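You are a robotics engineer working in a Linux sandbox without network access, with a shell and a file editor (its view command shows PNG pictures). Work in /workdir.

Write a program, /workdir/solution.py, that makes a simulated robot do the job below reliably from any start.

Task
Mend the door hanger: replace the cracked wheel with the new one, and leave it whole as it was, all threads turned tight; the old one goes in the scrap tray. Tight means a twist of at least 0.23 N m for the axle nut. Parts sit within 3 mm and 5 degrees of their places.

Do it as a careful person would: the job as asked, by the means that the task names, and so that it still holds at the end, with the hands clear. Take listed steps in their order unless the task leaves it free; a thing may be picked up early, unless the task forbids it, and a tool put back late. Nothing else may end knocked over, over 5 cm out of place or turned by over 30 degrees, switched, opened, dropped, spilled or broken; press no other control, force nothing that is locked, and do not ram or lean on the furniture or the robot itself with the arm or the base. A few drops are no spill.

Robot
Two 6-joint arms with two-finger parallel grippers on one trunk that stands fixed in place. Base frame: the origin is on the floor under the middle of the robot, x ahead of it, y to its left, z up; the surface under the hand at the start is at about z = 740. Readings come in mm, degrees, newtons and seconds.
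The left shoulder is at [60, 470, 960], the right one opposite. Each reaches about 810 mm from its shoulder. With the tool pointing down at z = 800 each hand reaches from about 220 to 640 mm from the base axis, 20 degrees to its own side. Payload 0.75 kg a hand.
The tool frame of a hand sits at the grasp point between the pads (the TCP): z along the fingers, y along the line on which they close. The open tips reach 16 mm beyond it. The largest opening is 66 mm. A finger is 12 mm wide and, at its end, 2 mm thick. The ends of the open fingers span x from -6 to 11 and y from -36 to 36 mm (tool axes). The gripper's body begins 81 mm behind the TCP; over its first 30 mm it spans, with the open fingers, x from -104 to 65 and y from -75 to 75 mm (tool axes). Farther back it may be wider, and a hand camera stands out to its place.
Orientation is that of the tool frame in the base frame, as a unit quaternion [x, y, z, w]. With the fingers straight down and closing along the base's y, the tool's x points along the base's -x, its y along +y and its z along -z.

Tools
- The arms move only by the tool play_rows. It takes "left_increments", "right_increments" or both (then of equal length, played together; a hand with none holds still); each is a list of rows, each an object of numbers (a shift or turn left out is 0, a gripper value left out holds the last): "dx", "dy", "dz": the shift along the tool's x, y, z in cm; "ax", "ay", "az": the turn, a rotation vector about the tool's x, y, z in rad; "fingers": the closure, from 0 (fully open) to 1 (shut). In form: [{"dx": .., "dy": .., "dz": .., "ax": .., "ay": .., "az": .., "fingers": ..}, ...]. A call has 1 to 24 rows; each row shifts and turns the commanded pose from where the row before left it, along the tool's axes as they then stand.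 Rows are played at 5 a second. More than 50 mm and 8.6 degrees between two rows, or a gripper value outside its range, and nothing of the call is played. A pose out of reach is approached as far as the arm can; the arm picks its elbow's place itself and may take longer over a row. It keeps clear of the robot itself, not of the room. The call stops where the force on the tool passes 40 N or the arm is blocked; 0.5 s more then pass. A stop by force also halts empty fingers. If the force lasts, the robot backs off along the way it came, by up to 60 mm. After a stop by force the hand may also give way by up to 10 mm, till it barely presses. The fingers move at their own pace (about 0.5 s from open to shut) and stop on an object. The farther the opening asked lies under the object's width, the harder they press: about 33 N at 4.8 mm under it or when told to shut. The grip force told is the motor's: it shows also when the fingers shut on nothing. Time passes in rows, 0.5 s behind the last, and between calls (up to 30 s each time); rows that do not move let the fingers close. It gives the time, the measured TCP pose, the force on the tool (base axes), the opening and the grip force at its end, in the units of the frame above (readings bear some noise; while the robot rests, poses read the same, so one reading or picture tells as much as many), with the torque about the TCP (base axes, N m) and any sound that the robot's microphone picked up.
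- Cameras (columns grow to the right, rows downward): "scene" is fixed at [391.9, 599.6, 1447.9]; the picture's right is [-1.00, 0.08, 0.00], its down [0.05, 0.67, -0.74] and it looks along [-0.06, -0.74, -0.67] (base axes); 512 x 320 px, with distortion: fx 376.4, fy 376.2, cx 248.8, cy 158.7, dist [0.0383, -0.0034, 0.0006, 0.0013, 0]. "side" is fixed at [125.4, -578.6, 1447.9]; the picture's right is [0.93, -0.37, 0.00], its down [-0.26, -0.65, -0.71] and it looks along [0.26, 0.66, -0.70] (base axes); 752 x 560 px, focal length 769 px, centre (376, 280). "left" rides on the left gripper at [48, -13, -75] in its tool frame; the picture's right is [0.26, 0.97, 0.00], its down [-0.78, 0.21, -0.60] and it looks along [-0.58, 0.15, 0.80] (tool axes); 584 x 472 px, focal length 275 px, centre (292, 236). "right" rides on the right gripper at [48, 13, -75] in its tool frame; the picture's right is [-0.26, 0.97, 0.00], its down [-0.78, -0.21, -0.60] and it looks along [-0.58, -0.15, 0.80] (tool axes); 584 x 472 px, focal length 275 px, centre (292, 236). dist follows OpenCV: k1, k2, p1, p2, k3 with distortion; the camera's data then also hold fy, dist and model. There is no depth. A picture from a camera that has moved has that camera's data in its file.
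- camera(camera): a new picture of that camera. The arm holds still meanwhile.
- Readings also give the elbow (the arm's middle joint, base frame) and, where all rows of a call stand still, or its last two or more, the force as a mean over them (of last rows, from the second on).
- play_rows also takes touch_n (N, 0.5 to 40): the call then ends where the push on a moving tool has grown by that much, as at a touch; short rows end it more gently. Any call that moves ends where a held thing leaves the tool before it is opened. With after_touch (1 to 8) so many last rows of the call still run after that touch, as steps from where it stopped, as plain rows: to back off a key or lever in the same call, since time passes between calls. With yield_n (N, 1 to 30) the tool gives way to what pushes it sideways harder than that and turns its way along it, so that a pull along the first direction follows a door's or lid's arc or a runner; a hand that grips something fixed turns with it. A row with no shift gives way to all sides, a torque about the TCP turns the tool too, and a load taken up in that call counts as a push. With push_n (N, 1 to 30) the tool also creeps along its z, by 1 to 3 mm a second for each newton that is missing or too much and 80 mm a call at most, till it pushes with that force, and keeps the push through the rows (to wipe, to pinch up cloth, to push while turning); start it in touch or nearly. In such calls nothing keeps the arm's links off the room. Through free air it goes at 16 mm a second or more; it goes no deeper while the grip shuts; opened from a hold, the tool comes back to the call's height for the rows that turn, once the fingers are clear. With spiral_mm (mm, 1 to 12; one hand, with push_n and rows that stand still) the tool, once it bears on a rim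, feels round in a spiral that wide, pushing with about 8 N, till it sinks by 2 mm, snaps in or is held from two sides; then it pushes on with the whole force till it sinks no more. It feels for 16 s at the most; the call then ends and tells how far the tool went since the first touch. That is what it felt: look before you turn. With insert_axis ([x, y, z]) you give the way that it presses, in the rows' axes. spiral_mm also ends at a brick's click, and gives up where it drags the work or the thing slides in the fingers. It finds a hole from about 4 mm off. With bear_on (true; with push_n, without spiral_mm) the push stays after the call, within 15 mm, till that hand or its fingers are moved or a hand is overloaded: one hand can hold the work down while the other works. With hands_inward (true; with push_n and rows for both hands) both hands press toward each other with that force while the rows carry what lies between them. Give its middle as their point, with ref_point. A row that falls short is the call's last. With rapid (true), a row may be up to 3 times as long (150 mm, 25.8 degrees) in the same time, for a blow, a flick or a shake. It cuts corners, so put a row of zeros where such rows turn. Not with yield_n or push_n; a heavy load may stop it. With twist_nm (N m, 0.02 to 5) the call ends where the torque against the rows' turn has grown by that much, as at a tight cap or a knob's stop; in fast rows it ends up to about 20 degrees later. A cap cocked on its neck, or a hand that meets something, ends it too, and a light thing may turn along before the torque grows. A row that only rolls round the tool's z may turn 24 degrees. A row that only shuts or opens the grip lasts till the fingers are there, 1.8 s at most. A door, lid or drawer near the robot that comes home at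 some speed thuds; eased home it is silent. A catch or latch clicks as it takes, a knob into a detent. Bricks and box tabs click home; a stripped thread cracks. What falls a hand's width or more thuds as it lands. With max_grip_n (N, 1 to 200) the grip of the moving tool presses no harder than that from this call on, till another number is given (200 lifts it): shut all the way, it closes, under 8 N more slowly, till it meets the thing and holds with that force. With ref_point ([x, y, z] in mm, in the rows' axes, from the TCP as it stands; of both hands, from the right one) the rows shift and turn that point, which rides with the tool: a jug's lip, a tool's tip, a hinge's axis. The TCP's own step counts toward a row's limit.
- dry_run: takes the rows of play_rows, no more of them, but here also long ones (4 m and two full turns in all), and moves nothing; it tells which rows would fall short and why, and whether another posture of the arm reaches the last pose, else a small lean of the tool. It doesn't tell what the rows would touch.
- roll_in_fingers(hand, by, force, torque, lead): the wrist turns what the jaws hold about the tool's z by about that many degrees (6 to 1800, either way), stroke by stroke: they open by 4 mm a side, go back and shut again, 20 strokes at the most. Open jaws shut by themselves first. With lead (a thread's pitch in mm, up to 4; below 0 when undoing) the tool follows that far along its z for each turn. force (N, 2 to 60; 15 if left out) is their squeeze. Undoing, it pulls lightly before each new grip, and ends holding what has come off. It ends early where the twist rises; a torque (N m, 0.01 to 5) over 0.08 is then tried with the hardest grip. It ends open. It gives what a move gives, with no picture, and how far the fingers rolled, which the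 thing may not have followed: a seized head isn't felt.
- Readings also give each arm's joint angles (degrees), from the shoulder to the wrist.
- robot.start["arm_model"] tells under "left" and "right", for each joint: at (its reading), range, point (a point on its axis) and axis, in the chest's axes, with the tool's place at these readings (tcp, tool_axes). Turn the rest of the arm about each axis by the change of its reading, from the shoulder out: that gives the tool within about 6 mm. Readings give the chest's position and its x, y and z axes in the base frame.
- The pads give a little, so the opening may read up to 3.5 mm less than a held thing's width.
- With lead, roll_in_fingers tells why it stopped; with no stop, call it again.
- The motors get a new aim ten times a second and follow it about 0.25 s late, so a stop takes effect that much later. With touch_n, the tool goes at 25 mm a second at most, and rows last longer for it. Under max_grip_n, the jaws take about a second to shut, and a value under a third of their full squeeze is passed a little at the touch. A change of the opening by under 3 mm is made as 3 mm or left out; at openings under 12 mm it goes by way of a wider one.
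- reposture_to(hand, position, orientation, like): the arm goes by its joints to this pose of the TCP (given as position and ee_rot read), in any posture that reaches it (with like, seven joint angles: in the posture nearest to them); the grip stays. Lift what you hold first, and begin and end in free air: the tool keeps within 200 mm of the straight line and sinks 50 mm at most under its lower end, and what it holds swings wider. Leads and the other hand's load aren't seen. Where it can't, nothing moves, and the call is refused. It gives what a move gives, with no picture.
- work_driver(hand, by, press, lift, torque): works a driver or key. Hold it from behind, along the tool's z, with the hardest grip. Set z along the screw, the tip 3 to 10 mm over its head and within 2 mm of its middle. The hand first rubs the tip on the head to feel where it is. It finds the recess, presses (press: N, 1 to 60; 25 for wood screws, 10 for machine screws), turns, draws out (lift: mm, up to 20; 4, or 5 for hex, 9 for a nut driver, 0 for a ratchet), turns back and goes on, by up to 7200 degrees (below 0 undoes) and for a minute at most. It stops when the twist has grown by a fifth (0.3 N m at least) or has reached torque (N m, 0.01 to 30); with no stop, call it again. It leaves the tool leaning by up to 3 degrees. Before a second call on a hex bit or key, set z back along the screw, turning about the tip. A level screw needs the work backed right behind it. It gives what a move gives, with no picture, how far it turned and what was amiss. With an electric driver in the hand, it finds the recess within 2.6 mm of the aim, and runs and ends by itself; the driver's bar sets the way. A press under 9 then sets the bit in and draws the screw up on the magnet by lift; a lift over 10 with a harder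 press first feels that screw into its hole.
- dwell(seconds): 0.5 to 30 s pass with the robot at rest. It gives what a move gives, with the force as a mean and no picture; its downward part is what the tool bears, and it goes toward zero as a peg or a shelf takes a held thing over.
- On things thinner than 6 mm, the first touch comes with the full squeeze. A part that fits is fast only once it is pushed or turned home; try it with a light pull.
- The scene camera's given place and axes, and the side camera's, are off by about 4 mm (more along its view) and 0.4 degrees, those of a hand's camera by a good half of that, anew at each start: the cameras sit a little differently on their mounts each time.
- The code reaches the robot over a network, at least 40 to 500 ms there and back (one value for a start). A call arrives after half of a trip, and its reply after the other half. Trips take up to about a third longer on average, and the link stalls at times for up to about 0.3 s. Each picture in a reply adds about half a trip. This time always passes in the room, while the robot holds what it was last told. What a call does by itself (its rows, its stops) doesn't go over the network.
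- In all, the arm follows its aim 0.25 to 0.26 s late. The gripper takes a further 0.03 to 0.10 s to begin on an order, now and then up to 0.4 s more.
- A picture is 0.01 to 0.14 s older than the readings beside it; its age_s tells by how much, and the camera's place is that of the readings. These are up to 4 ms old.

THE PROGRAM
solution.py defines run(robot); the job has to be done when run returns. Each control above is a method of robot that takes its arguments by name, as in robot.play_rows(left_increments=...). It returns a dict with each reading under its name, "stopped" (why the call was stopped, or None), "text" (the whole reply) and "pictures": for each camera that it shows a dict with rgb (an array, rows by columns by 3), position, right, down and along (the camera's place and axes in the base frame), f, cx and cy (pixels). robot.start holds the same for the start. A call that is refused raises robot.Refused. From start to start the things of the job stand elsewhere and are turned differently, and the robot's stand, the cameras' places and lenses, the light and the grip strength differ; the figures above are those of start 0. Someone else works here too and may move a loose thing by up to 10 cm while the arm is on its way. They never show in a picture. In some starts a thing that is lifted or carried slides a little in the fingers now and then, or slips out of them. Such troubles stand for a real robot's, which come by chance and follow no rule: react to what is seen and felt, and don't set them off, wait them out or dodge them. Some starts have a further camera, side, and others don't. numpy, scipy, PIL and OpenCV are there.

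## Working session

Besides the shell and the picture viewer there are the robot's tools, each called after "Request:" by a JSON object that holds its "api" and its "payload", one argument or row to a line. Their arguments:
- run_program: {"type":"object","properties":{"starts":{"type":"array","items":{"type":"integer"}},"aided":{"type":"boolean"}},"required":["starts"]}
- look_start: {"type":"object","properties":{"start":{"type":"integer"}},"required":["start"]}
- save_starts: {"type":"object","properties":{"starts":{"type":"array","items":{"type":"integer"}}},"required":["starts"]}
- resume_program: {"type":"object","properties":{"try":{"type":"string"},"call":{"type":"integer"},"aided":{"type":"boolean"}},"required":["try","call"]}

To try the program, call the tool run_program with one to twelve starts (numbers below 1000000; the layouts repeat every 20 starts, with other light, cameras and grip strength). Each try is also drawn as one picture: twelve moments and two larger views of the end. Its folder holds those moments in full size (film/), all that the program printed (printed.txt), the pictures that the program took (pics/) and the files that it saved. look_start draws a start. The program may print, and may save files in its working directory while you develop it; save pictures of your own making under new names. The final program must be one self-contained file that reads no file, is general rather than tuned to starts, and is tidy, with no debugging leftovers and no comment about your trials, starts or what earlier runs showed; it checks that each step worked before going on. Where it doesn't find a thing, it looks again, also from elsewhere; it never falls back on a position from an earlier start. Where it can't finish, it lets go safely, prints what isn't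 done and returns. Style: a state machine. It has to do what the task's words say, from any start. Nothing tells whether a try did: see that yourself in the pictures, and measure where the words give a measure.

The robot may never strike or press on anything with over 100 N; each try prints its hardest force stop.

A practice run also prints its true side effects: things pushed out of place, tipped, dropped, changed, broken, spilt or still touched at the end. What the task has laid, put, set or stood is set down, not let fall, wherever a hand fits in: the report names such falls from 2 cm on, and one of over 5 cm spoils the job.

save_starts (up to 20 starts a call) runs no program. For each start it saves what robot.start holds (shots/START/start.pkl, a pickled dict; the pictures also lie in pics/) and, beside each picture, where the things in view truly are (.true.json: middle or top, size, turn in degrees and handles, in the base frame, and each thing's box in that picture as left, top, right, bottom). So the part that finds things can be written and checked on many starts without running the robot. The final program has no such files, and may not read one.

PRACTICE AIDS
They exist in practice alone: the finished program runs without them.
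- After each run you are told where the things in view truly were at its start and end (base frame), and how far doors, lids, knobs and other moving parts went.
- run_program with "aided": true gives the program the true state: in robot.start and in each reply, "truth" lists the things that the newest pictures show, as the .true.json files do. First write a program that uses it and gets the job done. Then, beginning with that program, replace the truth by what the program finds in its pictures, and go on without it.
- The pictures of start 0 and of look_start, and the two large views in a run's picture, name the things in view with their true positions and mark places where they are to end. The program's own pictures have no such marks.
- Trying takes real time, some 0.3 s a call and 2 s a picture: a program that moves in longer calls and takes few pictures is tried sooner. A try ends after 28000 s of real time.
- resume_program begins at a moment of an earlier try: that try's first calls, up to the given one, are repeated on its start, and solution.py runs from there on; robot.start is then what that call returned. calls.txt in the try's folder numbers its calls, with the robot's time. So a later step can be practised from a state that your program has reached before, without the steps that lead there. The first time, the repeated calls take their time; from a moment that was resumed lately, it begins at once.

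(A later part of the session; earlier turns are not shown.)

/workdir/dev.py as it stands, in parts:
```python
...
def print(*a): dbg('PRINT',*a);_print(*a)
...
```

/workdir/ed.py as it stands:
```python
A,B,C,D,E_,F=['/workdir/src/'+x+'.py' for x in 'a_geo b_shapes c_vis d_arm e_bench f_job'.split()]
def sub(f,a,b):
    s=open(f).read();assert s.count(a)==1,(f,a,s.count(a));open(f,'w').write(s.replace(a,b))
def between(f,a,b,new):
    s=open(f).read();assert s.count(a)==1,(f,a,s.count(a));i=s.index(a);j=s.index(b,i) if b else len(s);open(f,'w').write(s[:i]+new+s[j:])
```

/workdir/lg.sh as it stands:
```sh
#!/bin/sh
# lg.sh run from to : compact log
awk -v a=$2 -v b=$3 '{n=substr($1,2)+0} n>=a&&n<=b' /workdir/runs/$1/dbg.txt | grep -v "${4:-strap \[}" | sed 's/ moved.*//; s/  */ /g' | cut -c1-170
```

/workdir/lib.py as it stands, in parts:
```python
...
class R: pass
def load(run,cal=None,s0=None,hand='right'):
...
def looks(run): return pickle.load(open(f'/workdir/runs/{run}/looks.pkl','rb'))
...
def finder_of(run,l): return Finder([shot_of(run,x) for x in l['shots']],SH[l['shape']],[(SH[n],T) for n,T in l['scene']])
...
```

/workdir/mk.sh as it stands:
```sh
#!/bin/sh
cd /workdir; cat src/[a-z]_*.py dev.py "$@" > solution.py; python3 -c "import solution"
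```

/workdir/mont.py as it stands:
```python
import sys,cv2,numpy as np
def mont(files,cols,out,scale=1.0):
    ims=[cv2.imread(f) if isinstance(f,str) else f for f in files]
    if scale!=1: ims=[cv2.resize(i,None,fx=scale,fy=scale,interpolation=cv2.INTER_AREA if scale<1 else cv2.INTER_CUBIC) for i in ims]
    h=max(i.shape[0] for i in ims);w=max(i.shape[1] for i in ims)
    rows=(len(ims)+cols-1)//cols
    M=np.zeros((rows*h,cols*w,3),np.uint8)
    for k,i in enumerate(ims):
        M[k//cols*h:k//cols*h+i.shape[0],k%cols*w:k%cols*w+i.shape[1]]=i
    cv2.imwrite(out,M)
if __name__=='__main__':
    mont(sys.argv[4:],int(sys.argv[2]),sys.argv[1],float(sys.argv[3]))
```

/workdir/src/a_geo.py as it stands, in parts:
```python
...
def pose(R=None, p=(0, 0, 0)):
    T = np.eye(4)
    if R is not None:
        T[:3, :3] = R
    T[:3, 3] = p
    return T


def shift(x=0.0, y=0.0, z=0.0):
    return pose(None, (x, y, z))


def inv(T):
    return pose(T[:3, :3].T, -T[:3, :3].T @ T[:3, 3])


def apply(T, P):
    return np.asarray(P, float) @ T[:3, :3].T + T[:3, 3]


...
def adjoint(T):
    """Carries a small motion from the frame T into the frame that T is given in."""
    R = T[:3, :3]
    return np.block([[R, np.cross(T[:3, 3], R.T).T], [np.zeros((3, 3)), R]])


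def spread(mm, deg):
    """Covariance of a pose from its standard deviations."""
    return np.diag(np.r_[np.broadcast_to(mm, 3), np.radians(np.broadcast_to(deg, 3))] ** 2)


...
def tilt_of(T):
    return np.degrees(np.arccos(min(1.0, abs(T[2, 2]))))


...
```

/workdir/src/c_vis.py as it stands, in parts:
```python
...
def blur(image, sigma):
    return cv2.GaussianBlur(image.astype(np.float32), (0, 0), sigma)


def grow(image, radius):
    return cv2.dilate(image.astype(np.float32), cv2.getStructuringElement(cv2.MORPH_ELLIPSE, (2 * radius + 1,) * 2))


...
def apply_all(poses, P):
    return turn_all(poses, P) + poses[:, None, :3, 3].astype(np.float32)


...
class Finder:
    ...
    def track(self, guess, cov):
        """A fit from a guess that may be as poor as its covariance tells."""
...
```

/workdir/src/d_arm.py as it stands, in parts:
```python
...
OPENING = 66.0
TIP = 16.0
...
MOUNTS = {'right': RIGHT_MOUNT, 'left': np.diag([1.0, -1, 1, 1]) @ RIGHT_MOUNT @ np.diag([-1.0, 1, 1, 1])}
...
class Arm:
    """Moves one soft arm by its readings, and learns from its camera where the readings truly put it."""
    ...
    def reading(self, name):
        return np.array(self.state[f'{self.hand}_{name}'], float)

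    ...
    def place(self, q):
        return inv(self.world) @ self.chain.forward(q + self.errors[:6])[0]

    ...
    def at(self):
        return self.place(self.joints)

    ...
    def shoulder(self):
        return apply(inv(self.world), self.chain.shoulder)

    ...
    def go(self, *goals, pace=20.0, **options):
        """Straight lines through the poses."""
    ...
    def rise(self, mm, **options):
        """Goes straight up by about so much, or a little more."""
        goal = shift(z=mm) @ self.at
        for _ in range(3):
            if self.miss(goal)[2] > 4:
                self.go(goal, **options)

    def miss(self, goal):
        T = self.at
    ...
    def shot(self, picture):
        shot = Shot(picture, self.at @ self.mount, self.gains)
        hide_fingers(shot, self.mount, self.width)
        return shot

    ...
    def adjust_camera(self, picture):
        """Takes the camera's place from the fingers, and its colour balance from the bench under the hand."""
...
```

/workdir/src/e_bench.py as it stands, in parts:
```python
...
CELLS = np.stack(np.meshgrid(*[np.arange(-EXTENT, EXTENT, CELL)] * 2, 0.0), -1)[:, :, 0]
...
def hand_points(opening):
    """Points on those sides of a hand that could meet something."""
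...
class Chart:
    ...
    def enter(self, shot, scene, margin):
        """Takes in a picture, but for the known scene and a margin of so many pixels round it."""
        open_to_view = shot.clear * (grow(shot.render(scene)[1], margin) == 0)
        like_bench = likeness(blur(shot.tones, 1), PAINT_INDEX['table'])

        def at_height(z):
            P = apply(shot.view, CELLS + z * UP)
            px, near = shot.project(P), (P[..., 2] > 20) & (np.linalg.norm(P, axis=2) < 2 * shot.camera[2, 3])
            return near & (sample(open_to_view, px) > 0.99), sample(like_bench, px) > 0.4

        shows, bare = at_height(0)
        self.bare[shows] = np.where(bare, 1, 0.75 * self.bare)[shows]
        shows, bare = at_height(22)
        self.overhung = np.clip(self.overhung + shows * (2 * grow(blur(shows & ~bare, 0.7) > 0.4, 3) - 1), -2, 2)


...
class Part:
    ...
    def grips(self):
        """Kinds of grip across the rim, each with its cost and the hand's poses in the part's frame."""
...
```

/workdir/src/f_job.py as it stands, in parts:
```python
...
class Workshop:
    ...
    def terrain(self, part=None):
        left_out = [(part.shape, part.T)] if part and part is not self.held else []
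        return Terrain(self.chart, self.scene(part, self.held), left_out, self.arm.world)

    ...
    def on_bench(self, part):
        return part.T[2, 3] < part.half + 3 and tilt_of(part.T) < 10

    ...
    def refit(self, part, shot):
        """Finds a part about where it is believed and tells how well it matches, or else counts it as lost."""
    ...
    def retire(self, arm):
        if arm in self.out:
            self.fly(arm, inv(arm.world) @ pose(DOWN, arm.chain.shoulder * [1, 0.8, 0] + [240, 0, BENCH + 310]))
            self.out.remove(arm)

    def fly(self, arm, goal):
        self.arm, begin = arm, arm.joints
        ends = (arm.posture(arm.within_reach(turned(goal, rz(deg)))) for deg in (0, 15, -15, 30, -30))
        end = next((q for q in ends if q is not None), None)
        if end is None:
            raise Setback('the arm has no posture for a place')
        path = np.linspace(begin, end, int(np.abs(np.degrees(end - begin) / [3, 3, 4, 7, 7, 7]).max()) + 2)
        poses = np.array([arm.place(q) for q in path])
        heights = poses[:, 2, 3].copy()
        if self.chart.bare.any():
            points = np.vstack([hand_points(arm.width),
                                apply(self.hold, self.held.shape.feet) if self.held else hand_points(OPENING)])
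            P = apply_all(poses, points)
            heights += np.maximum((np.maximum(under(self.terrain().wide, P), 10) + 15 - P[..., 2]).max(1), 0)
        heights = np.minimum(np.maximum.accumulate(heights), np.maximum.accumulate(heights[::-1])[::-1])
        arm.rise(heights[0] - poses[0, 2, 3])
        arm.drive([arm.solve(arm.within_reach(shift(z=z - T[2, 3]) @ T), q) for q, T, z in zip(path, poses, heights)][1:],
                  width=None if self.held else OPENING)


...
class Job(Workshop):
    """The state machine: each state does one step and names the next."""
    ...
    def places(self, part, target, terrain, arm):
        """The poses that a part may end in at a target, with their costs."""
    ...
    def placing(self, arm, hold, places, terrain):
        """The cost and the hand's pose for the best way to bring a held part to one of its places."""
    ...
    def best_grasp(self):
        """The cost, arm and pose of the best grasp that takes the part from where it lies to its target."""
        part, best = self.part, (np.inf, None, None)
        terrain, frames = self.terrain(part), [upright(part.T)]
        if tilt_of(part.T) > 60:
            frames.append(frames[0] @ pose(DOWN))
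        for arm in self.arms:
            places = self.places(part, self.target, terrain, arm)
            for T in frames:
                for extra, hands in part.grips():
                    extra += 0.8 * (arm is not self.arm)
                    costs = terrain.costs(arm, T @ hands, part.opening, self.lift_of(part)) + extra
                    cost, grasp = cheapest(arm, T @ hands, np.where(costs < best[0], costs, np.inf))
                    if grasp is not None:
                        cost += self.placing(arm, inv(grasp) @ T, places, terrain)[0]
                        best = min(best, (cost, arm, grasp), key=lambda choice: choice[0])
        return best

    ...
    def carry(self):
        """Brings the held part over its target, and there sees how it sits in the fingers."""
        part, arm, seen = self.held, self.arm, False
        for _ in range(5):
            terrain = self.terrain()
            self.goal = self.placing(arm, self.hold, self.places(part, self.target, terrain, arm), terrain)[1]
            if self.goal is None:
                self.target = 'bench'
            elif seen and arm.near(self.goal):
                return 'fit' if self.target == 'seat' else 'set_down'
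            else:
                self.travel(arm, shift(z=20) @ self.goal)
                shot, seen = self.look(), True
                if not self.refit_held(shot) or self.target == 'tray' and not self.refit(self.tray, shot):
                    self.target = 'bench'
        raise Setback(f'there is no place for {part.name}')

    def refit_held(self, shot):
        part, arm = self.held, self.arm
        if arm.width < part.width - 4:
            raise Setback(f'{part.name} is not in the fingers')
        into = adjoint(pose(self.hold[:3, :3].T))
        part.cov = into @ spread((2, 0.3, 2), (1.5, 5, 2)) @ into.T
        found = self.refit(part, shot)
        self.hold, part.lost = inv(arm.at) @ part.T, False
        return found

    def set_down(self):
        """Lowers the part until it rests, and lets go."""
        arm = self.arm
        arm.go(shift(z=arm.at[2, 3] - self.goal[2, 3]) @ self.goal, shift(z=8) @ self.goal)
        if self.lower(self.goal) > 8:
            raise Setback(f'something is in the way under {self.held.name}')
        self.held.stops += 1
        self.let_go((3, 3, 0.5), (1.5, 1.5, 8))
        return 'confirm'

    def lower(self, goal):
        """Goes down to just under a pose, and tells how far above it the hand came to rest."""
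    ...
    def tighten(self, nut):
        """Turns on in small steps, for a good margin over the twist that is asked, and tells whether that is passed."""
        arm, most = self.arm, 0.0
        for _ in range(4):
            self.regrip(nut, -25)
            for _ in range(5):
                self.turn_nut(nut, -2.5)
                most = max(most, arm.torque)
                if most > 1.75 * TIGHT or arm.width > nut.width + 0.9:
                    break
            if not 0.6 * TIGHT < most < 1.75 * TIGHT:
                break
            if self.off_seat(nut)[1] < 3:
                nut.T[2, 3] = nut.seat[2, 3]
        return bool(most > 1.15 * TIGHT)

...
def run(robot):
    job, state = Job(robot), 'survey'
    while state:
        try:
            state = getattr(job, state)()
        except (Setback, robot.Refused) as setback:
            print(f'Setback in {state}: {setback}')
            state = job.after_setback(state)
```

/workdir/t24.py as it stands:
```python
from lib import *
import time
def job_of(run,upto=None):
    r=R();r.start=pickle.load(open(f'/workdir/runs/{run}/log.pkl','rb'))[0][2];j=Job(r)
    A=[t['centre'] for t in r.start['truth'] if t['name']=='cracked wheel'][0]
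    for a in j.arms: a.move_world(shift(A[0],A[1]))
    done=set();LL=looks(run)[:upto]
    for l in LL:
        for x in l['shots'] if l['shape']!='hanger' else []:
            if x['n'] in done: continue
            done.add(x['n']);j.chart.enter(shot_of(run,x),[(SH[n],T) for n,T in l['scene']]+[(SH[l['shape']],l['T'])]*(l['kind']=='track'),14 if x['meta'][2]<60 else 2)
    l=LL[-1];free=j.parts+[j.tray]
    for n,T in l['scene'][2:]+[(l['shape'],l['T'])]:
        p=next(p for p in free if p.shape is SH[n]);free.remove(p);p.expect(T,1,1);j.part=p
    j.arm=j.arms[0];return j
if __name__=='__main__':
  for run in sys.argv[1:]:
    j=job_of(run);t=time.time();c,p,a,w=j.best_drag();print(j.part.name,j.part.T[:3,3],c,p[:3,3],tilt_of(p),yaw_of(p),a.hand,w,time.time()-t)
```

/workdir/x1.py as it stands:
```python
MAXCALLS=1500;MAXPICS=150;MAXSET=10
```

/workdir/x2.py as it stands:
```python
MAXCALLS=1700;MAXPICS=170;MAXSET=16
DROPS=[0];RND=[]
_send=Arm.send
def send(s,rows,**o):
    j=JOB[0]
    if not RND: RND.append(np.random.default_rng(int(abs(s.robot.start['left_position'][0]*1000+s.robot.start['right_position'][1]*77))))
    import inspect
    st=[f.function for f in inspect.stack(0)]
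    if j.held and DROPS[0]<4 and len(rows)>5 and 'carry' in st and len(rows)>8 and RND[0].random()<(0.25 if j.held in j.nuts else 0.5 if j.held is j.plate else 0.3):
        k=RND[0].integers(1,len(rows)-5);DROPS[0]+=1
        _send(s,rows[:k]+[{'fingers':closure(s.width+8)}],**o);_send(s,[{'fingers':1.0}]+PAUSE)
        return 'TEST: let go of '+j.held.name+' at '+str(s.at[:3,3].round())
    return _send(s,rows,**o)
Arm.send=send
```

```bash
cd /workdir; ./lg.sh 030_start109 296 312; ./lg.sh 030_start109 340 353; ./lg.sh 030_start114 364 373;  ./lg.sh 029_start13 530 543; python3 - <<'E'
import pickle
L=pickle.load(open('/workdir/runs/030_start109/log.pkl','rb'))
for i in range(302,307):
    n,k,r=L[i];print(i,[{a:round(b,3) for a,b in x.items()} for x in k.get('right_increments',[])[:2]],r['right_position'],r['right_wrist_force'],r['right_grip_width'])
L=pickle.load(open('/workdir/runs/029_start13/log.pkl','rb'))
for i in range(535,542):
    n,k,r=L[i];print(i,[{a:round(b,3) for a,b in x.items()} for x in k.get('left_increments',[])[:2]],r['left_position'],r['left_wrist_force'],r['left_grip_width'])
E
```

```text
[296] grip 66.0 65.0 0.0
[296] == confirm the new wheel seat right t=930
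[297] go [-5.68 1.05 96.1 ] miss [-1.58 -0.93 -5.76 -0.2 0.62 -0.17] F [-1.27 -0.93 -6.47] w 65.5
[298] fly right [ -5.68 1.05 104.32] yaw -149.68 lean 8.55 slack 33.53 at [ -5.94 1.11 107.64]
[299] learn right pic 46 res [-0.07 0.23 0.31]
[299] track new wheel pic [46] share 0.89 merit 0.63 [ 0.11 -0.05 54.5 ] tilt 0.24 yaw 165.24 ERR [ 0.08 -0.04 0.5 ] 0
[299] == pick the collar seat right t=936
[299] grasp seat 1.07 ('right', array([-156.92, -125.81, 16.77]), -155, 8) 0.1s
[300] fly right [-156.92 -125.81 61.77] yaw -154.97 lean 8.41 slack 233.45 at [-155.6 -125.44 63.46]
[301] track brass collar pic [47] share 0.97 merit 1.11 [-152.26 -123.59 3.35] tilt 0.8 yaw 8.18 ERR [ 0.74 0.41 -0.65] 0
[301] grasp seat 1.1 ('right', array([-157.57, -124.34, 16.39]), -172, 9) 0.1s
[302] go [-157.57 -124.34 63.46] miss [-0.45 -0.28 1.73 -0.38 -0.03 -0.09] F [-6.82 -7.21 1.42] w 35.7
[303] go [-157.57 -124.33 27.99] miss [ 2.11 1.9 2.27 0.64 -0.41 0.13] F [2.55 1.62 4.73] w 35.7
[304] go [-157.57 -124.34 16.39] miss [ 0.38 -0.5 0.46 -0.04 0.03 0.28] F [-6.8 -4.56 7.44] w 36.0
[304] settled 0 [ 0.38 -0.5 0.46 -0.04 0.03 0.28]
[305] STOPPED stopped in row 1 (right hand): the force on the tool passed its limit at 40 N (the readings are from after the stop); the commanded pose is now the measured
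[306] PRINT Setback in pick: stopped in row 1 (right hand): the force on the tool passed its limit at 40 N (the readings are from after the stop); the commanded pose is n
[306] == recover the collar seat right t=949
[307] grip 38.7 38.6 0.1
[307] == pick the collar seat right t=950
[307] grasp seat 1.1 ('right', array([-157.57, -124.34, 16.39]), -172, 9) 0.2s
[308] go [-158.05 -124.2 50.02] miss [-1.36 0.01 -1.68 0.08 0.34 0.18] F [-1.28 -1.53 -7.73] w 38.6
[309] fly right [-157.57 -124.34 61.39] yaw -171.82 lean 8.8 slack 230.79 at [-156.99 -122.29 65.01]
[310] track brass collar pic [48] share 0.96 merit 1.05 [-151.7 -122.76 3.13] tilt 0.98 yaw 7.8 ERR [ 0.3 0.24 -0.87] 0
[310] grasp seat 1.9 ('right', array([-157.28, -123.51, 17.63]), -172, 9) 0.2s
[311] go [-157.28 -123.51 65.01] miss [ 0.19 1.04 1.36 0.37 -0.24 -0.22] F [-4.6 -5.08 2.83] w 35.7
[312] go [-157.28 -123.5 29.23] miss [ 0.93 1.4 2.27 0.49 -0.42 -0.11] F [2.17 0.86 4.49] w 35.7
[340] go [ -89.36 -101.02 38.38] miss [-3.26 -3.02 -8.61 -0.66 0.78 -0.07] F [-0.98 -1.06 -9.65] w 35.7
[340] == carry the cheek plate seat right t=1021
[341] go [-86.1 -97.99 61.59] miss [ 0.09 -0.12 -0.03 -0.09 0.07 -0.03] F [ 0.11 0.09 -9.63] w 35.7
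[342] fly right [ 0.35 -36.45 112.02] yaw -89.77 lean 0.27 slack 21.72 at [ 0.02 -37.09 120.74]
[343] learn right pic 52 res [-0.17 -0.05 0.34]
[343] track cheek plate pic [52] share 0.98 merit 0.79 [ 0.24 -33.78 105.98] tilt 0.82 yaw 0.24 ERR [-0.76 0.22 1.08] 179
[343] == fit the cheek plate seat right t=1031
[344] go [ -0.38 -36.18 114.52] miss [ 1.69 0.26 3.4 0.39 -0.15 0.15] F [5.33 4.37 0.31] w 35.7
[349] settled 5 [-0.3 0.15 -1.74 -0.11 -0.11 0.04]
[350] go [ -0.38 -36.18 102.52] miss [ 0.4 0.16 2.17 -0.03 -0.24 0.03] F [3.78 2.61 2.79] w 35.7
[351] go [ -0.38 -36.18 90.73] miss [-0.57 0.33 -2.65 -0.06 0.15 0.02] F [12.07 8.15 11.97] w 35.7
[352] go [ -0.38 -36.18 90.73] miss [-1.58 -1.91 -4.9 -0.32 0.5 0. ] F [-20.81 -15.38 -2.56] w 35.7
[352] PRINT Setback in fit: the cheek plate sticks above its seat
[352] == recover the cheek plate seat right t=1055
[353] go [ 1.21 -34.27 119.5 ] miss [-0.79 -0.75 0.3 -0.12 0.32 -0.1 ] F [-1.48 -1.14 -8.65] w 35.7
[353] == carry the cheek plate seat right t=1058
[364] grip 0 35.6 33.2
[365] go [-163.17 -214.59 36.56] miss [-1.71 -1.5 -4.44 -0.53 0.57 -0.12] F [ 2.49 2.96 -9.15] w 35.6
[365] == carry the cheek plate seat right t=1006
[367] fly right [ 0.05 -36.53 110.81] yaw -90.28 lean 0.29 slack 34.39 at [ -0.34 -36.67 118.74]
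[368] learn right pic 49 res [-0.13 -0.07 0.61]
[368] track cheek plate pic [49] share 0.96 merit 0.77 [ -0.25 -33.31 105.5 ] tilt 0.37 yaw 0.04 ERR [-0.25 -0.31 0.6 ] 1
[368] == fit the cheek plate seat right t=1017
[369] go [ -0.31 -36.69 113.02] miss [-0.25 0.05 0.03 -0.12 0.2 0.2 ] F [3.37 3.58 2.6 ] w 35.6
[369] settled 0 [-0.25 0.05 -0.97 -0.12 0.2 0.2 ]
[370] go [ -0.31 -36.69 101.02] miss [-0.03 -0.29 1.26 0.03 0.06 -0.03] F [3.62 3.21 2.41] w 35.6
[371] go [ -0.31 -36.69 89.22] miss [-0.1 -0.37 -2.79 -0.09 -0.37 -0.14] F [5.93 6.39 9.2 ] w 35.6
[372] go [ -0.31 -36.69 89.22] miss [-1.6 -1.55 -8.14 -0.87 0.73 -0.11] F [16.49 15.87 -4.82] w 35.6
[372] PRINT Setback in fit: the cheek plate sticks above its seat
[372] == recover the cheek plate seat right t=1030
[373] go [ 1.29 -35.15 117.97] miss [-0.03 0.25 0.09 0.06 0.2 -0.09] F [ 0.76 0.05 -8.8 ] w 35.6
[373] == carry the cheek plate seat right t=1033
[530] go [-83.96 -73.93 18.94] miss [-0.49 1.19 -0.29 0.33 0.21 0.02] F [ 0.66 -0.6 4.44] w 27.0
[531] settled 1 [ 0.1 0.69 -0.01 0.22 0.03 0.08]
[532] grip 0 16.2 33.4
[533] go [-83.82 -74.19 37.86] miss [-0.97 1.96 -5.84 0.44 0.42 0.3 ] F [ 8.05 -11.64 -7.35] w 16.2
[533] == carry the post's nut seat left t=1072
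[534] fly left [ -4.19 -63.6 129.91] yaw -0.45 lean 25.09 slack 22.76 at [ -3.79 -63.71 131.29]
[535] learn left pic 68 res [-0.38 0.4 -0.22]
[535] track axle nut pic [68] share 0.93 merit 0.35 [ -1.12 -63.78 116.79] tilt 0.82 yaw -120.25 ERR [ 0.88 0.22 -0.21] 0
[535] == fit the post's nut seat left t=1076
[536] go [ -4.81 -63.16 114.48] miss [-1.25 0.34 0.06 0.28 0.26 -0.16] F [ 3.81 -5.7 4.47] w 16.2
[540] STOPPED stopped in row 1 (left hand): the force on the tool passed its limit at 40 N (the readings are from after the stop); the commanded pose is now the measured 
[541] PRINT Setback in fit: stopped in row 1 (left hand): the force on the tool passed its limit at 40 N (the readings are from after the stop); the commanded pose is now
[541] == recover the post's nut seat left t=1085
[542] go [ -6.15 -63.46 129.46] miss [ 0.33 -1.5 3.15 -0.11 -0.13 -0.09] F [-0.96 1.79 -7.46] w 16.2
[542] == carry the post's nut seat left t=1086
[543] fly left [ -4.81 -63.16 129.48] yaw -0.72 lean 25.81 slack 25.07 at [ -4.97 -63.83 131.03]
302 [{'dx': -0.184, 'dy': -0.029, 'dz': 0.715, 'ax': -0.02, 'ay': -0.014, 'az': 0.098, 'fingers': 0.458}, {'dx': -0.096, 'dy': -0.038, 'dz': 0.286, 'ax': -0.016, 'ay': -0.002, 'az': 0.096}] [364.7, -223.1, 801.0] [-6.5, -5.6, 1.3] 35.7
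303 [{'dx': -0.787, 'dy': 0.344, 'dz': 2.076, 'ax': -0.012, 'ay': -0.012, 'az': -0.0}, {'dx': -0.246, 'dy': -0.003, 'dz': 1.654, 'ax': -0.004, 'ay': 0.0, 'az': 0.0}] [362.2, -225.4, 765.1] [2.1, 0.9, 3.8] 35.7
304 [{'dx': 0.573, 'dy': -0.395, 'dz': 0.883, 'ax': 0.016, 'ay': 0.015, 'az': 0.004}, {'dz': 0.0}] [363.8, -223.1, 755.5] [-7.1, -4.6, 8.6] 36.0
305 [{'fingers': 1.0}, {'dz': 0.0}] [364.7, -222.8, 755.5] [2.3, 2.1, 0.4] 28.7
306 [{'dz': 0.0}, {'dz': 0.0}] [364.6, -222.8, 755.5] [1.9, 2.7, -1.0] 28.7Traceback (most recent call last):
  File "<stdin>", line 7, in <module>
KeyError: 'left_position'
```

```bash
cd /workdir; python3 - <<'E'
import pickle
for run,rg,h in (('030_start114',range(370,373),'right'),('030_start109',range(351,353),'right'),('029_start13',range(536,542),'left')):
  L=pickle.load(open(f'/workdir/runs/{run}/log.pkl','rb'))
  for i in rg:
    n,k,r=L[i];print(i,[{a:round(b,3) for a,b in x.items()} for x in k.get(h+'_increments',[])[:-4]],r['time_s'],r[h+'_position'],r[h+'_wrist_force'],r.get(h+'_mean force'),r[h+'_wrist_torque'],r[h+'_grip_width'])
  print(r['text'][:300].replace('\n',' | '))
E
```

```text
370 [{'dx': 0.001, 'dy': -0.076, 'dz': 0.546, 'ax': 0.003, 'ay': -0.002, 'az': -0.001}, {'dx': -0.005, 'dy': -0.02, 'dz': 0.398, 'ax': 0.001, 'ay': -0.001, 'az': -0.001}, {'dx': -0.005, 'dy': -0.02, 'dz': 0.398, 'ax': 0.001, 'ay': -0.001, 'az': -0.001}] 830.4 [469.5, -76.7, 840.6] [4.1, 2.7, 2.7] [3.62, 3.21, 2.41] [-0.19, 0.28, -0.07] 35.6
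371 [{'dx': -0.091, 'dy': 0.017, 'dz': 0.503, 'ax': 0.003, 'ay': -0.001, 'az': 0.004}, {'dx': -0.015, 'dy': -0.01, 'dz': 0.351, 'ax': 0.0, 'ay': 0.0, 'az': 0.0}, {'dx': -0.015, 'dy': -0.01, 'dz': 0.351, 'ax': 0.0, 'ay': 0.0, 'az': 0.0}] 832.3 [469.6, -76.5, 832.7] [6.8, 7.4, 9.5] [5.93, 6.39, 9.2] [-0.34, 0.34, 0.03] 35.6
372 [{'dx': 0.762, 'dy': 0.53, 'dz': -3.759, 'ax': -0.057, 'ay': 0.052, 'az': -0.001}] 833.9 [471.1, -75.4, 838.2] [15.2, 14.6, -6.6] [16.49, 15.87, -4.82] [-0.13, 0.21, -0.01] 35.6
time_s: 833.9 | left_position: [301.0, 383.5, 1055.8] | left_ee_rot: [0.011, 1.0, 0.015, 0.014] | left_wrist_force: [0.3, -0.7, 0.5] | left_mean force: [0.12, -0.07, 0.26] | left_wrist_torque: [-0.03, -0.04, 0.01] | left_grip_width: 65.9 | left_gripper_force: 0.1 | left_joint angles: [21.5, -20.1, 0.0, 111.4, -2.2,
351 [{'dx': 0.034, 'dy': 0.004, 'dz': 0.513, 'ax': -0.002, 'ay': -0.001, 'az': -0.003}, {'dx': 0.014, 'dy': 0.027, 'dz': 0.481, 'ax': -0.002, 'ay': -0.0, 'az': -0.0}] 849.8 [522.0, -134.4, 833.0] [13.5, 8.3, 12.8] [12.07, 8.15, 11.97] [-0.12, 0.48, 0.04] 35.7
352 [{'dx': 0.461, 'dy': 0.39, 'dz': -1.211, 'ax': -0.022, 'ay': 0.023, 'az': -0.001}] 851.6 [523.0, -132.1, 835.2] [-22.8, -16.5, -3.4] [-20.81, -15.38, -2.56] [0.13, -0.21, 0.03] 35.7
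time_s: 851.6 | left_position: [300.3, 380.4, 1054.3] | left_ee_rot: [0.018, 1.0, -0.003, 0.016] | left_wrist_force: [0.8, 0.2, -0.1] | left_mean force: [-0.02, -0.02, 0.13] | left_wrist_torque: [0.03, 0.0, 0.03] | left_grip_width: 65.8 | left_gripper_force: 0.0 | left_joint angles: [20.6, -20.6, 0.0, 112.1, -0.2, 
536 [{'dx': -0.987, 'dy': -0.094, 'dz': -2.118, 'ax': 0.028, 'ay': -0.031, 'az': -0.006}, {'dx': 2.045, 'dy': 0.527, 'dz': 3.75, 'ax': -0.033, 'ay': 0.021, 'az': 0.015}] 1102.1 [466.3, -8.8, 856.6] [3.5, -4.8, 3.8] [3.81, -5.7, 4.47] [0.25, 0.21, 0.13] 16.2
537 [{'dx': -0.725, 'dy': -0.214, 'dz': -1.292, 'ax': 0.017, 'ay': -0.005, 'az': -0.008}] 1103.7 [465.4, -8.9, 860.0] [-7.0, 11.6, -0.5] [-8.61, 13.07, -1.31] [-0.09, -0.01, -0.01] 16.2
538 [{'dx': 0.43, 'dy': 0.146, 'dz': 0.448, 'ax': -0.004, 'ay': -0.0, 'az': 0.007}] 1105.2 [463.7, -6.4, 851.3] [11.4, -15.0, 1.9] [10.28, -15.52, 1.09] [0.2, 0.25, 0.16] 16.2
539 [{'dx': -0.272, 'dy': -0.302, 'dz': -0.147, 'ax': 0.004, 'ay': -0.007, 'az': -0.007}] 1106.8 [464.3, -7.0, 852.2] [0.9, -1.3, -1.2] [0.95, -0.97, -0.72] [0.23, 0.27, 0.09] 16.2
540 [{'dx': 0.035, 'dy': 0.065, 'dz': 0.349, 'ax': -0.006, 'ay': 0.008, 'az': 0.001}] 1107.5 [463.8, -8.8, 852.7] [4.1, -5.8, 0.2] None [0.23, 0.04, 0.06] 16.2
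541 [] 1108.8 [463.8, -8.7, 852.6] [2.5, -5.1, 1.0] [2.68, -4.7, 0.65] [0.2, 0.03, 0.09] 16.2
time_s: 1108.8 | left_position: [463.8, -8.7, 852.6] | left_ee_rot: [-0.021, 0.973, -0.002, 0.23] | left_wrist_force: [2.5, -5.1, 1.0] | left_mean force: [2.68, -4.7, 0.65] | left_wrist_torque: [0.2, 0.03, 0.09] | left_grip_width: 16.2 | left_gripper_force: 33.3 | left_joint angles: [56.8, 54.4, 0.0, 46.1, -24.3, 6
```

```bash
cd /workdir; cp -r src old/src_030; python3 - <<'E'
from ed import *
sub(F,'''        for arm in self.arms:
            arm.adjust_camera(''','''        for arm in self.arms:
            if abs(arm.reading('position')[1]) > abs(arm.chain.shoulder[1]) - 50:
                self.retire(arm)
            arm.adjust_camera(''')
sub(F,'''        for _ in range(3):
            before = self.arm.at[2, 3]
            self.arm.go(shift(z=-2) @ goal, pace=5)
            height = self.arm.at[2, 3]
            if height < goal[2, 3] + 0.5 or height > before - 0.5:''','''        for _ in range(4):
            before = self.arm.at[2, 3]
            self.arm.go(shift(z=-2) @ goal, pace=5)
            height = self.arm.at[2, 3]
            if height < goal[2, 3] + 1 or abs(height - before) < 0.5:''')
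sub(F,'''            points = np.vstack([hand_points(arm.width),
                                apply(self.hold, self.held.shape.feet) if self.held else hand_points(OPENING)])
            P = apply_all(poses, points)
''','''            # A held part may slide down in the fingers on the way.
            more = apply(shift(z=self.held.half) @ self.hold, self.held.shape.feet) if self.held else hand_points(OPENING)
            P = apply_all(poses, np.vstack([hand_points(arm.width), more]))
''')
sub(F,'''        part.cov = into @ spread((2, 0.3, 2), (1.5, 5, 2)) @ into.T
        found = self.refit(part, shot)
''','''        for cov in (spread((2, 0.3, 2), (1.5, 5, 2)), spread((7, 0.5, 7), (3, 18, 5))):
            part.cov = into @ cov @ into.T
            found = self.refit(part, shot)
            if found:
                break
''')
sub(F,'''            self.goal = self.placing(arm, self.hold, self.places(part, self.target, terrain, arm), terrain)[1]
            if self.goal is None:
''','''            places = self.places(part, self.target, terrain, arm)
            self.goal = self.placing(arm, self.hold, places, terrain)[1]
            if self.goal is None and self.target == 'bench':
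                self.goal = self.placing(arm, self.plain_hold(), places, terrain)[1]
            if self.goal is None:
''')
sub(F,'''    def refit_held(self, shot):
''','''    def plain_hold(self):
        """A straight hold that reaches as far down as the true one, to put down a part that sits askew."""
        proud = apply(self.hold, self.held.shape.feet)[:, 2].max() - TIP
        return shift(z=max(proud - 1.5, 0)) @ inv(next(self.held.grips())[1][0])

    def refit_held(self, shot):
''')
sub(F,'''        except (Setback, robot.Refused) as setback:''','''        except (Setback, robot.Refused, ValueError, IndexError) as setback:''')
E
./mk.sh x1.py; cat lib.py t21.py t22.py; grep -n "PRINT" runs/030_start113/dbg.txt | head -3 | cut -c1-150; python3 -c "import numpy as np;print(issubclass(np.linalg.LinAlgError,ValueError))"
```

```text
import glob,pickle,json,os,sys
for f in sorted(glob.glob('/workdir/src/[a-f]_*.py')): exec(open(f).read())
from PIL import Image
np.set_printoptions(precision=2,suppress=True,linewidth=220)
def dbg(*a): pass
class R: pass
def load(run,cal=None,s0=None,hand='right'):
    L=pickle.load(open(f'/workdir/runs/{run}/log.pkl','rb'))
    r=R();r.start=pickle.load(open(f'/workdir/runs/{s0 or run}/log.pkl','rb'))[0][2]
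    st=dict(r.start);a=Arm(r,hand,st)
    a.errors,a.mount,a.cov=pickle.load(open(f'/workdir/runs/{cal or run}/cal.pkl','rb'))[:3]
    files=sorted(f for f in glob.glob(f'/workdir/runs/{run}/pics/*.png') if not os.path.basename(f).startswith('000'))
    out={};i=0
    for n,k,rep in L[1:]:
        if n=='camera':
            f=files[i];i+=1;j=json.load(open(f[:-4]+'.json'))
            pic=dict(rgb=np.array(Image.open(f).convert('RGB')),f=274.7,cx=292,cy=236)
            out[int(os.path.basename(f)[:3])]=(pic,a.at,a.width)
        else: st.update(rep)
    return a,out
def ring_pts(r,z,at=(0,0),n=72):
    t=np.linspace(0,2*np.pi,n,endpoint=False);return np.c_[at[0]+r*np.cos(t),at[1]+r*np.sin(t),np.full(n,z)]
def zoom(sh,pts,c,half,S=6,gain=1):
    x0,y0=int(c[0]-half),int(c[1]-half)
    im=cv2.warpAffine(sh.rgb,np.array([[S,0,-S*x0],[0,S,-S*y0]],float),(2*half*S,2*half*S),flags=cv2.INTER_CUBIC)
    im=np.clip(255*(np.maximum(im,0)/255.)**(1/gain),0,255).astype(np.uint8)
    for P in pts:
        for p in (sh.project(P)-[x0,y0])*S: cv2.circle(im,(int(round(p[0])),int(round(p[1]))),1,(0,255,255),-1)
    return im
def show(sh,items,half=None,S=4,gain=1.3,scene=[]):
    pts=[apply(sh.view@T,sh.outline(s,T,scene)[0]) for s,T in items]
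    s,T=items[0];h=sh.project(apply(sh.view@T,s.hull));c=(h.min(0)+h.max(0))/2
    sh.rgb=np.clip(sh.smooth,0,255)
    return zoom(sh,pts,c,half or 60,S,gain)
SH={'cracked wheel':OLD_WHEEL,'new wheel':NEW_WHEEL,'brass collar':COLLAR,'cheek plate':PLATE,'axle nut':NUT,'scrap tray':TRAY,'block':BLOCK,'strap':STRAP,'hanger':HANGER}
def picfile(run,n): return sorted(f for f in glob.glob(f'/workdir/runs/{run}/pics/*.png') if not os.path.basename(f).startswith('000'))[n-1]
def looks(run): return pickle.load(open(f'/workdir/runs/{run}/looks.pkl','rb'))
def shot_of(run,l):
    hand,mount,width,gains=l['meta']
    sh=Shot(dict(rgb=np.array(Image.open(picfile(run,l['n'])).convert('RGB')),f=274.7,cx=292,cy=236),l['cam'],gains);hide_fingers(sh,mount,width)
    return sh
def finder_of(run,l): return Finder([shot_of(run,x) for x in l['shots']],SH[l['shape']],[(SH[n],T) for n,T in l['scene']])
def redo(run,l):
    F=finder_of(run,l)
    if l['kind']=='track': return F,F.track(*l['args'])
    fl=l['args'][0]
    fl=np.zeros((520,520,2),np.float32) if fl is None else np.dstack(np.hsplit(cv2.imdecode(fl,-1).astype(np.float32)/10,2))
    return F,F.spot(lambda P:under(fl,P),*l['args'][1:])
_G={}
def regain(run,l):
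    if run not in _G:
        r=R();r.start=pickle.load(open(f'/workdir/runs/{run}/log.pkl','rb'))[0][2];st=dict(r.start);_G[run]={}
        for h in MOUNTS:
            a=Arm(r,h,st);a.adjust_camera(r.start['pictures'][h]);_G[run][h]=a.gains
    for x in l['shots']: x['meta']=x['meta'][:3]+(_G[run][x['meta'][0]],)
    return l
from lib import *
import collections,multiprocessing as mp
cv2.setNumThreads(1)
def f(run):
    out=[]
    for i,l in enumerate(looks(run)):
        if l['kind']!='track' or not l['truth']: continue
        F,r=redo(run,regain(run,l));e=apply(r.T,F.shape.middle)-l['truth'][0]
        ctx='false' if np.linalg.norm(e)>8 else 'held' if l['shots'][0]['meta'][2]<60 else 'bench' if r.T[2,3]<20 else 'hanger'
        out.append((l['shape'],ctx,run,i,l['share'],l['merit'],r.share,r.merit,*e))
    return out
with mp.Pool(2) as p: O=sum(p.map(f,sys.argv[1:],1),[])
D=collections.defaultdict(list)
for o in O: D[o[:2]].append(o)
for k in sorted(D):
    a=np.array([o[4:] for o in D[k]]);w=D[k][a[:,2].argmin()]
    print(*k,len(a),'old min',a[:,:2].min(0),'med',np.median(a[:,:2],0),'new min',a[:,2:4].min(0),'med',np.median(a[:,2:4],0),'err',a[:,4:].mean(0),a[:,4:].std(0),w[2:4])
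from lib import *
ims=[]
for a in sys.argv[1:]:
    run,i=a.split(':');l=regain(run,looks(run)[int(i)]);F,r=redo(run,l)
    print(a,l['kind'],l['shape'],[x['n'] for x in l['shots']],'share',r.share,'merit',r.merit,r.T[:3,3],tilt_of(r.T),'guess',l['args'][0][:3,3] if l['kind']=='track' else '','truth',l['truth'])
    ims.append(show(F.shots[-1],[(F.shape,r.T)],half=int(os.environ.get("H",125)),S=int(os.environ.get("S",2)),scene=F.scene))
Image.fromarray(np.hstack(ims)).save('v/m.png')
185:[176] PRINT Setback in unscrew: stopped in row 5 (right hand): the held thing left the tool; the commanded pose is now the measured one
213:[196] PRINT Setback in carry: stopped in row 4 (right hand): the held thing left the tool; the commanded pose is now the measured one
247:[223] PRINT Setback in carry: TEST: let go of the post's nut at [   4. -100.  117.]
True
```

```bash
cd /workdir; cat > t25.py <<'E'
from lib import *
run='030_start113'
for i,l in enumerate(looks(run)):
    if l['kind']=='track' and l['shots'][0]['meta'][2]<60 and l['shape'] in('cracked wheel','brass collar'):
        print(i,l['shape'],l['shots'][0]['n'],l['share'],l['merit'],l['T'][:3,3],l['args'][0][:3,3],l['truth'])
        hand=l['shots'][0]['cam']@inv(l['shots'][0]['meta'][1]);hold=inv(hand)@l['args'][0];into=adjoint(pose(hold[:3,:3].T))
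        r=finder_of(run,l).track(l['args'][0],into@spread((7,.5,7),(3,18,5))@into.T);print('   wide',r.share,r.merit,r.T[:3,3],tilt_of(r.T))
# colour balance at all saved starts
for f in sorted(glob.glob('shots/1??/start.pkl')):
    r=R();r.start=pickle.load(open(f,'rb'));st=dict(r.start);o=[]
    for h in MOUNTS:
        a=Arm(r,h,st)
        try: a.adjust_camera(r.start['pictures'][h]);o.append(a.gains)
        except IndexError: o.append(None)
    print(f[6:9],*o)
E
python3 t25.py 2>&1 | cut -c1-200
```

```text
35 cracked wheel 38 0.3773006134969325 0.205792493104086 [-124.96  279.23   28.59] [-122.93  277.07   35.83] (array([-118.,  272.,   17.]), 5)
   wide 0.8830715532286213 0.7021237588459989 [-118.43  272.43   17.94] 5.167246165664306
36 cracked wheel 38 0.5435139573070608 0.013104577223249272 [-124.34  276.26   27.14] [-122.93  277.07   35.83] (array([-118.,  272.,   17.]), 5)
   wide 0.8830715532286213 0.7021237588459989 [-118.43  272.43   17.94] 5.167246165664306
37 cracked wheel 39 0.2838038632986627 0.25470295554324385 [-96.41 150.74  31.01] [-94.32 148.59  36.95] (array([-89., 143.,  19.]), 9)
   wide 0.8395061728395061 0.7383754440955066 [-89.46 143.5   19.77] 9.262241283964459
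38 cracked wheel 39 0.5173553719008265 0.07143312794553927 [-95.67 147.53  29.37] [-94.32 148.59  36.95] (array([-89., 143.,  19.]), 9)
   wide 0.8395061728395061 0.7383754440955066 [-89.46 143.5   19.77] 9.262241283964459
39 cracked wheel 40 0.363914373088685 0.15595931443350147 [ -5.72 267.37  25.43] [ -2.44 263.97  35.02] (array([ -3., 263.,  19.]), 8)
   wide 0.9318181818181818 0.6713799290237368 [ -3.29 263.6   18.65] 8.071048567379398
40 cracked wheel 40 0.9388083735909822 0.5963769038405613 [ -3.7  263.81  19.34] [ -2.44 263.97  35.02] (array([ -3., 263.,  19.]), 8)
   wide 0.9318181818181818 0.6713799290237368 [ -3.29 263.6   18.65] 8.071048567379398
43 brass collar 43 0.7909090909090909 0.6914314986876325 [-81.97 125.11  31.64] [-82.45 125.18  29.75] (array([-82., 125.,  32.]), 0)
   wide 0.7863636363636364 0.7035721232556985 [-82.06 125.1   31.84] 2.6333379005116604
44 brass collar 44 0.7474747474747475 0.3611368487714759 [-81.73 122.03  39.04] [-80.88 121.71  29.97] (array([-82., 122.,  41.]), 3)
   wide 0.7461139896373057 0.5158663747851152 [-82.22 121.95  40.46] 1.7735842582350574
103 None [0.96 0.98 0.96]
120 [1.23 1.24 1.22] [1.11 1.13 1.13]
121 [1.09 1.05 1.  ] [1.08 1.08 1.04]
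122 [0.97 1.03 1.08] [1.07 1.12 1.17]
123 [0.88 0.93 0.91] [0.88 0.94 0.95]
124 [1.04 1.08 1.07] [0.93 0.94 0.93]
125 [0.93 0.94 0.89] [0.9  0.92 0.89]
126 [0.99 0.98 0.91] [1.04 1.04 0.97]
127 [0.86 0.92 0.89] [0.93 0.99 0.96]
128 [0.8  0.89 0.93] [0.83 0.86 0.88]
129 [0.72 0.75 0.74] [0.67 0.69 0.68]
130 [1.03 1.02 0.98] [1.21 1.22 1.18]
131 [0.97 0.98 0.96] [0.89 0.9  0.84]
132 [0.92 0.93 0.9 ] [0.89 0.93 0.9 ]
133 [1.01 1.01 0.95] [1.1  1.08 1.02]
134 [1.09 1.09 1.1 ] [1.04 1.08 1.11]
135 [0.8  0.85 0.83] [0.71 0.78 0.77]
136 [0.98 1.01 0.95] [0.9  0.99 0.96]
137 [1.11 1.2  1.2 ] [1.05 1.08 1.07]
138 [1.09 1.07 1.  ] [1.1  1.09 1.04]
```

```bash
cd /workdir; cat > t26.py <<'E'
from t24 import *
ims=[]
for run in sys.argv[2:]:
    j=job_of(run);t=j.terrain();ims.append(np.dstack([j.chart.bare*120,np.clip(t.feared*3,0,255),(j.chart.overhung>0)*200]).astype(np.uint8)[100:460,120:340])
cv2.imwrite(sys.argv[1],np.hstack(ims))
E
RS="030_start113 028_start0 028_start11 029_start5 029_start13 030_start114"; python3 t26.py v/a.png $RS; python3 - <<'E'
from ed import *
sub(E_,'''        self.overhung = np.clip(self.overhung + shows * (2 * grow(blur(shows & ~bare, 0.7) > 0.4, 3) - 1), -2, 2)
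''','''        say = shows * np.where(np.linalg.norm(CELLS - shot.camera[:3, 3], axis=2) < 200, 2.5, 1)
        self.overhung = np.clip(self.overhung + say * (2 * grow(blur(shows & ~bare, 0.7) > 0.4, 3) - 1), -2, 2)

    def block(self, place, radius):
        """Notes that something was felt at a place."""
        there = np.linalg.norm((CELLS - place)[..., :2], axis=2) < radius
        self.bare[there], self.overhung[there] = 0, 2
''')
sub(F,'''        if self.lower(self.goal) > 8:
''','''        if self.lower(self.goal) > 8:
            self.chart.block((self.goal @ self.hold)[:3, 3], self.held.shape.radius + 10)
''')
E
python3 t26.py v/b.png $RS; python3 mont.py v/m.png 1 1 v/a.png v/b.png
```

```text
(no output)
```

View /workdir/v/m.png

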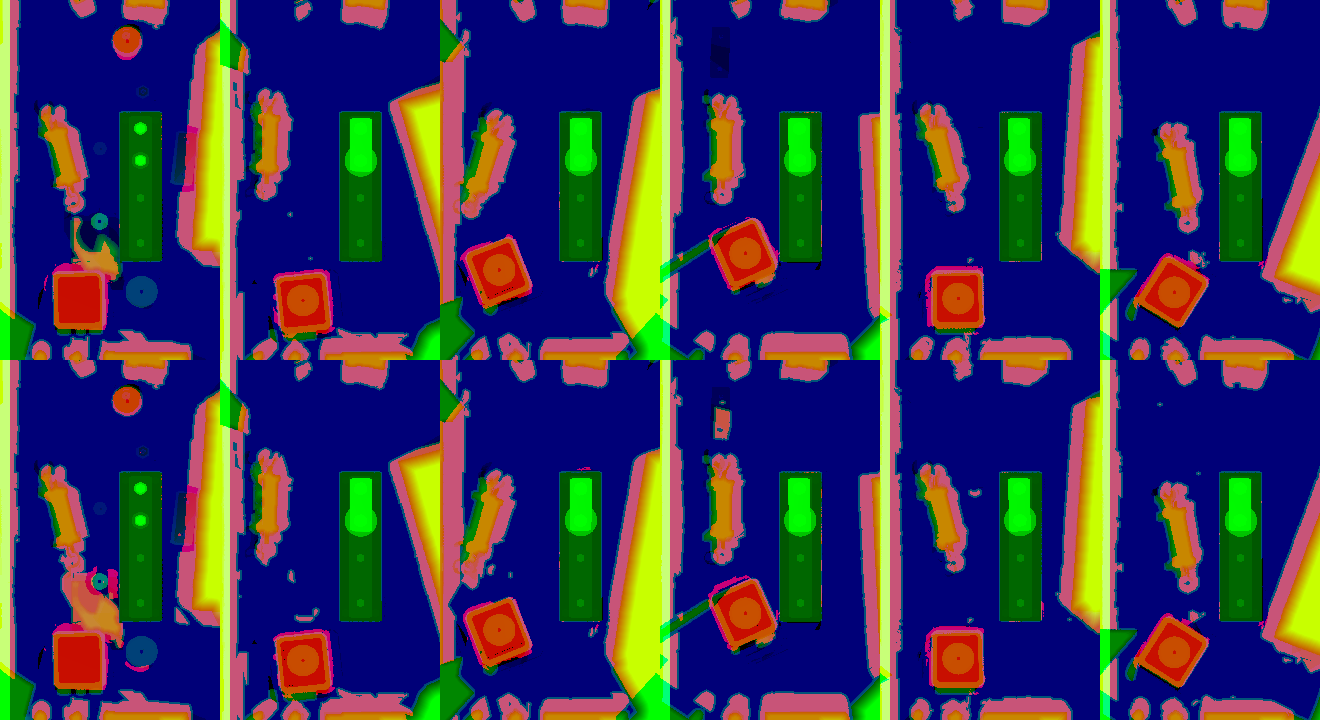

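```bash
cd /workdir; python3 - <<'E'
from ed import *
sub(E_,'''        say = shows * np.where(np.linalg.norm(CELLS - shot.camera[:3, 3], axis=2) < 200, 2.5, 1)
        self.overhung = np.clip(self.overhung + say * (2 * grow(blur(shows & ~bare, 0.7) > 0.4, 3) - 1), -2, 2)
''','''        strange, close = shows & ~bare, np.linalg.norm(CELLS - shot.camera[:3, 3], axis=2) < 200
        votes = 2 * grow(blur(strange, 0.7) > 0.4, 3) + 2 * close * grow(blur(strange, 2.5) > 0.8, 4) - 1
        self.overhung = np.clip(self.overhung + shows * votes, -2, 2)
''')
E
RS="030_start113 028_start0 028_start11 029_start5 029_start13 030_start114"; python3 t26.py v/m.png $RS; ./mk.sh x2.py
```

```text
(no output)
```

View /workdir/v/m.png

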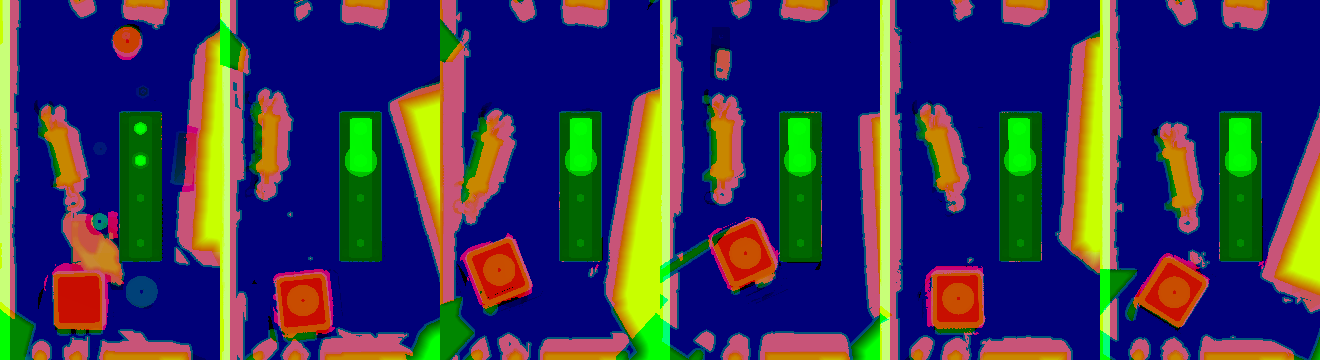

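```bash
cd /workdir; grep -c "== drag" runs/030*/dbg.txt | tr '\n' ' '; cat > x3.py <<'E'
MAXCALLS=1500;MAXPICS=170;MAXSET=10
RND=[];DRAGGED=[]
_pick=Job.pick
def pick(s):
    if not RND: RND.append(np.random.default_rng(int(abs(s.robot.start['left_position'][0]*1000+s.robot.start['right_position'][1]*77))))
    if s.on_bench(s.part) and s.part not in DRAGGED:
        DRAGGED.append(s.part)
        if RND[0].random()<(0.7 if s.part is s.plate else 0.3): print('TEST: drag',s.part.name);return 'drag'
    return _pick(s)
Job.pick=pick
E
./mk.sh x3.py
```

```text
runs/030_start100/dbg.txt:0 runs/030_start101/dbg.txt:0 runs/030_start102/dbg.txt:0 runs/030_start103/dbg.txt:0 runs/030_start105/dbg.txt:0 runs/030_start106/dbg.txt:0 runs/030_start108/dbg.txt:0 runs/030_start109/dbg.txt:0 runs/030_start111/dbg.txt:0 runs/030_start112/dbg.txt:0 runs/030_start113/dbg.txt:0 runs/030_start114/dbg.txt:0 
```

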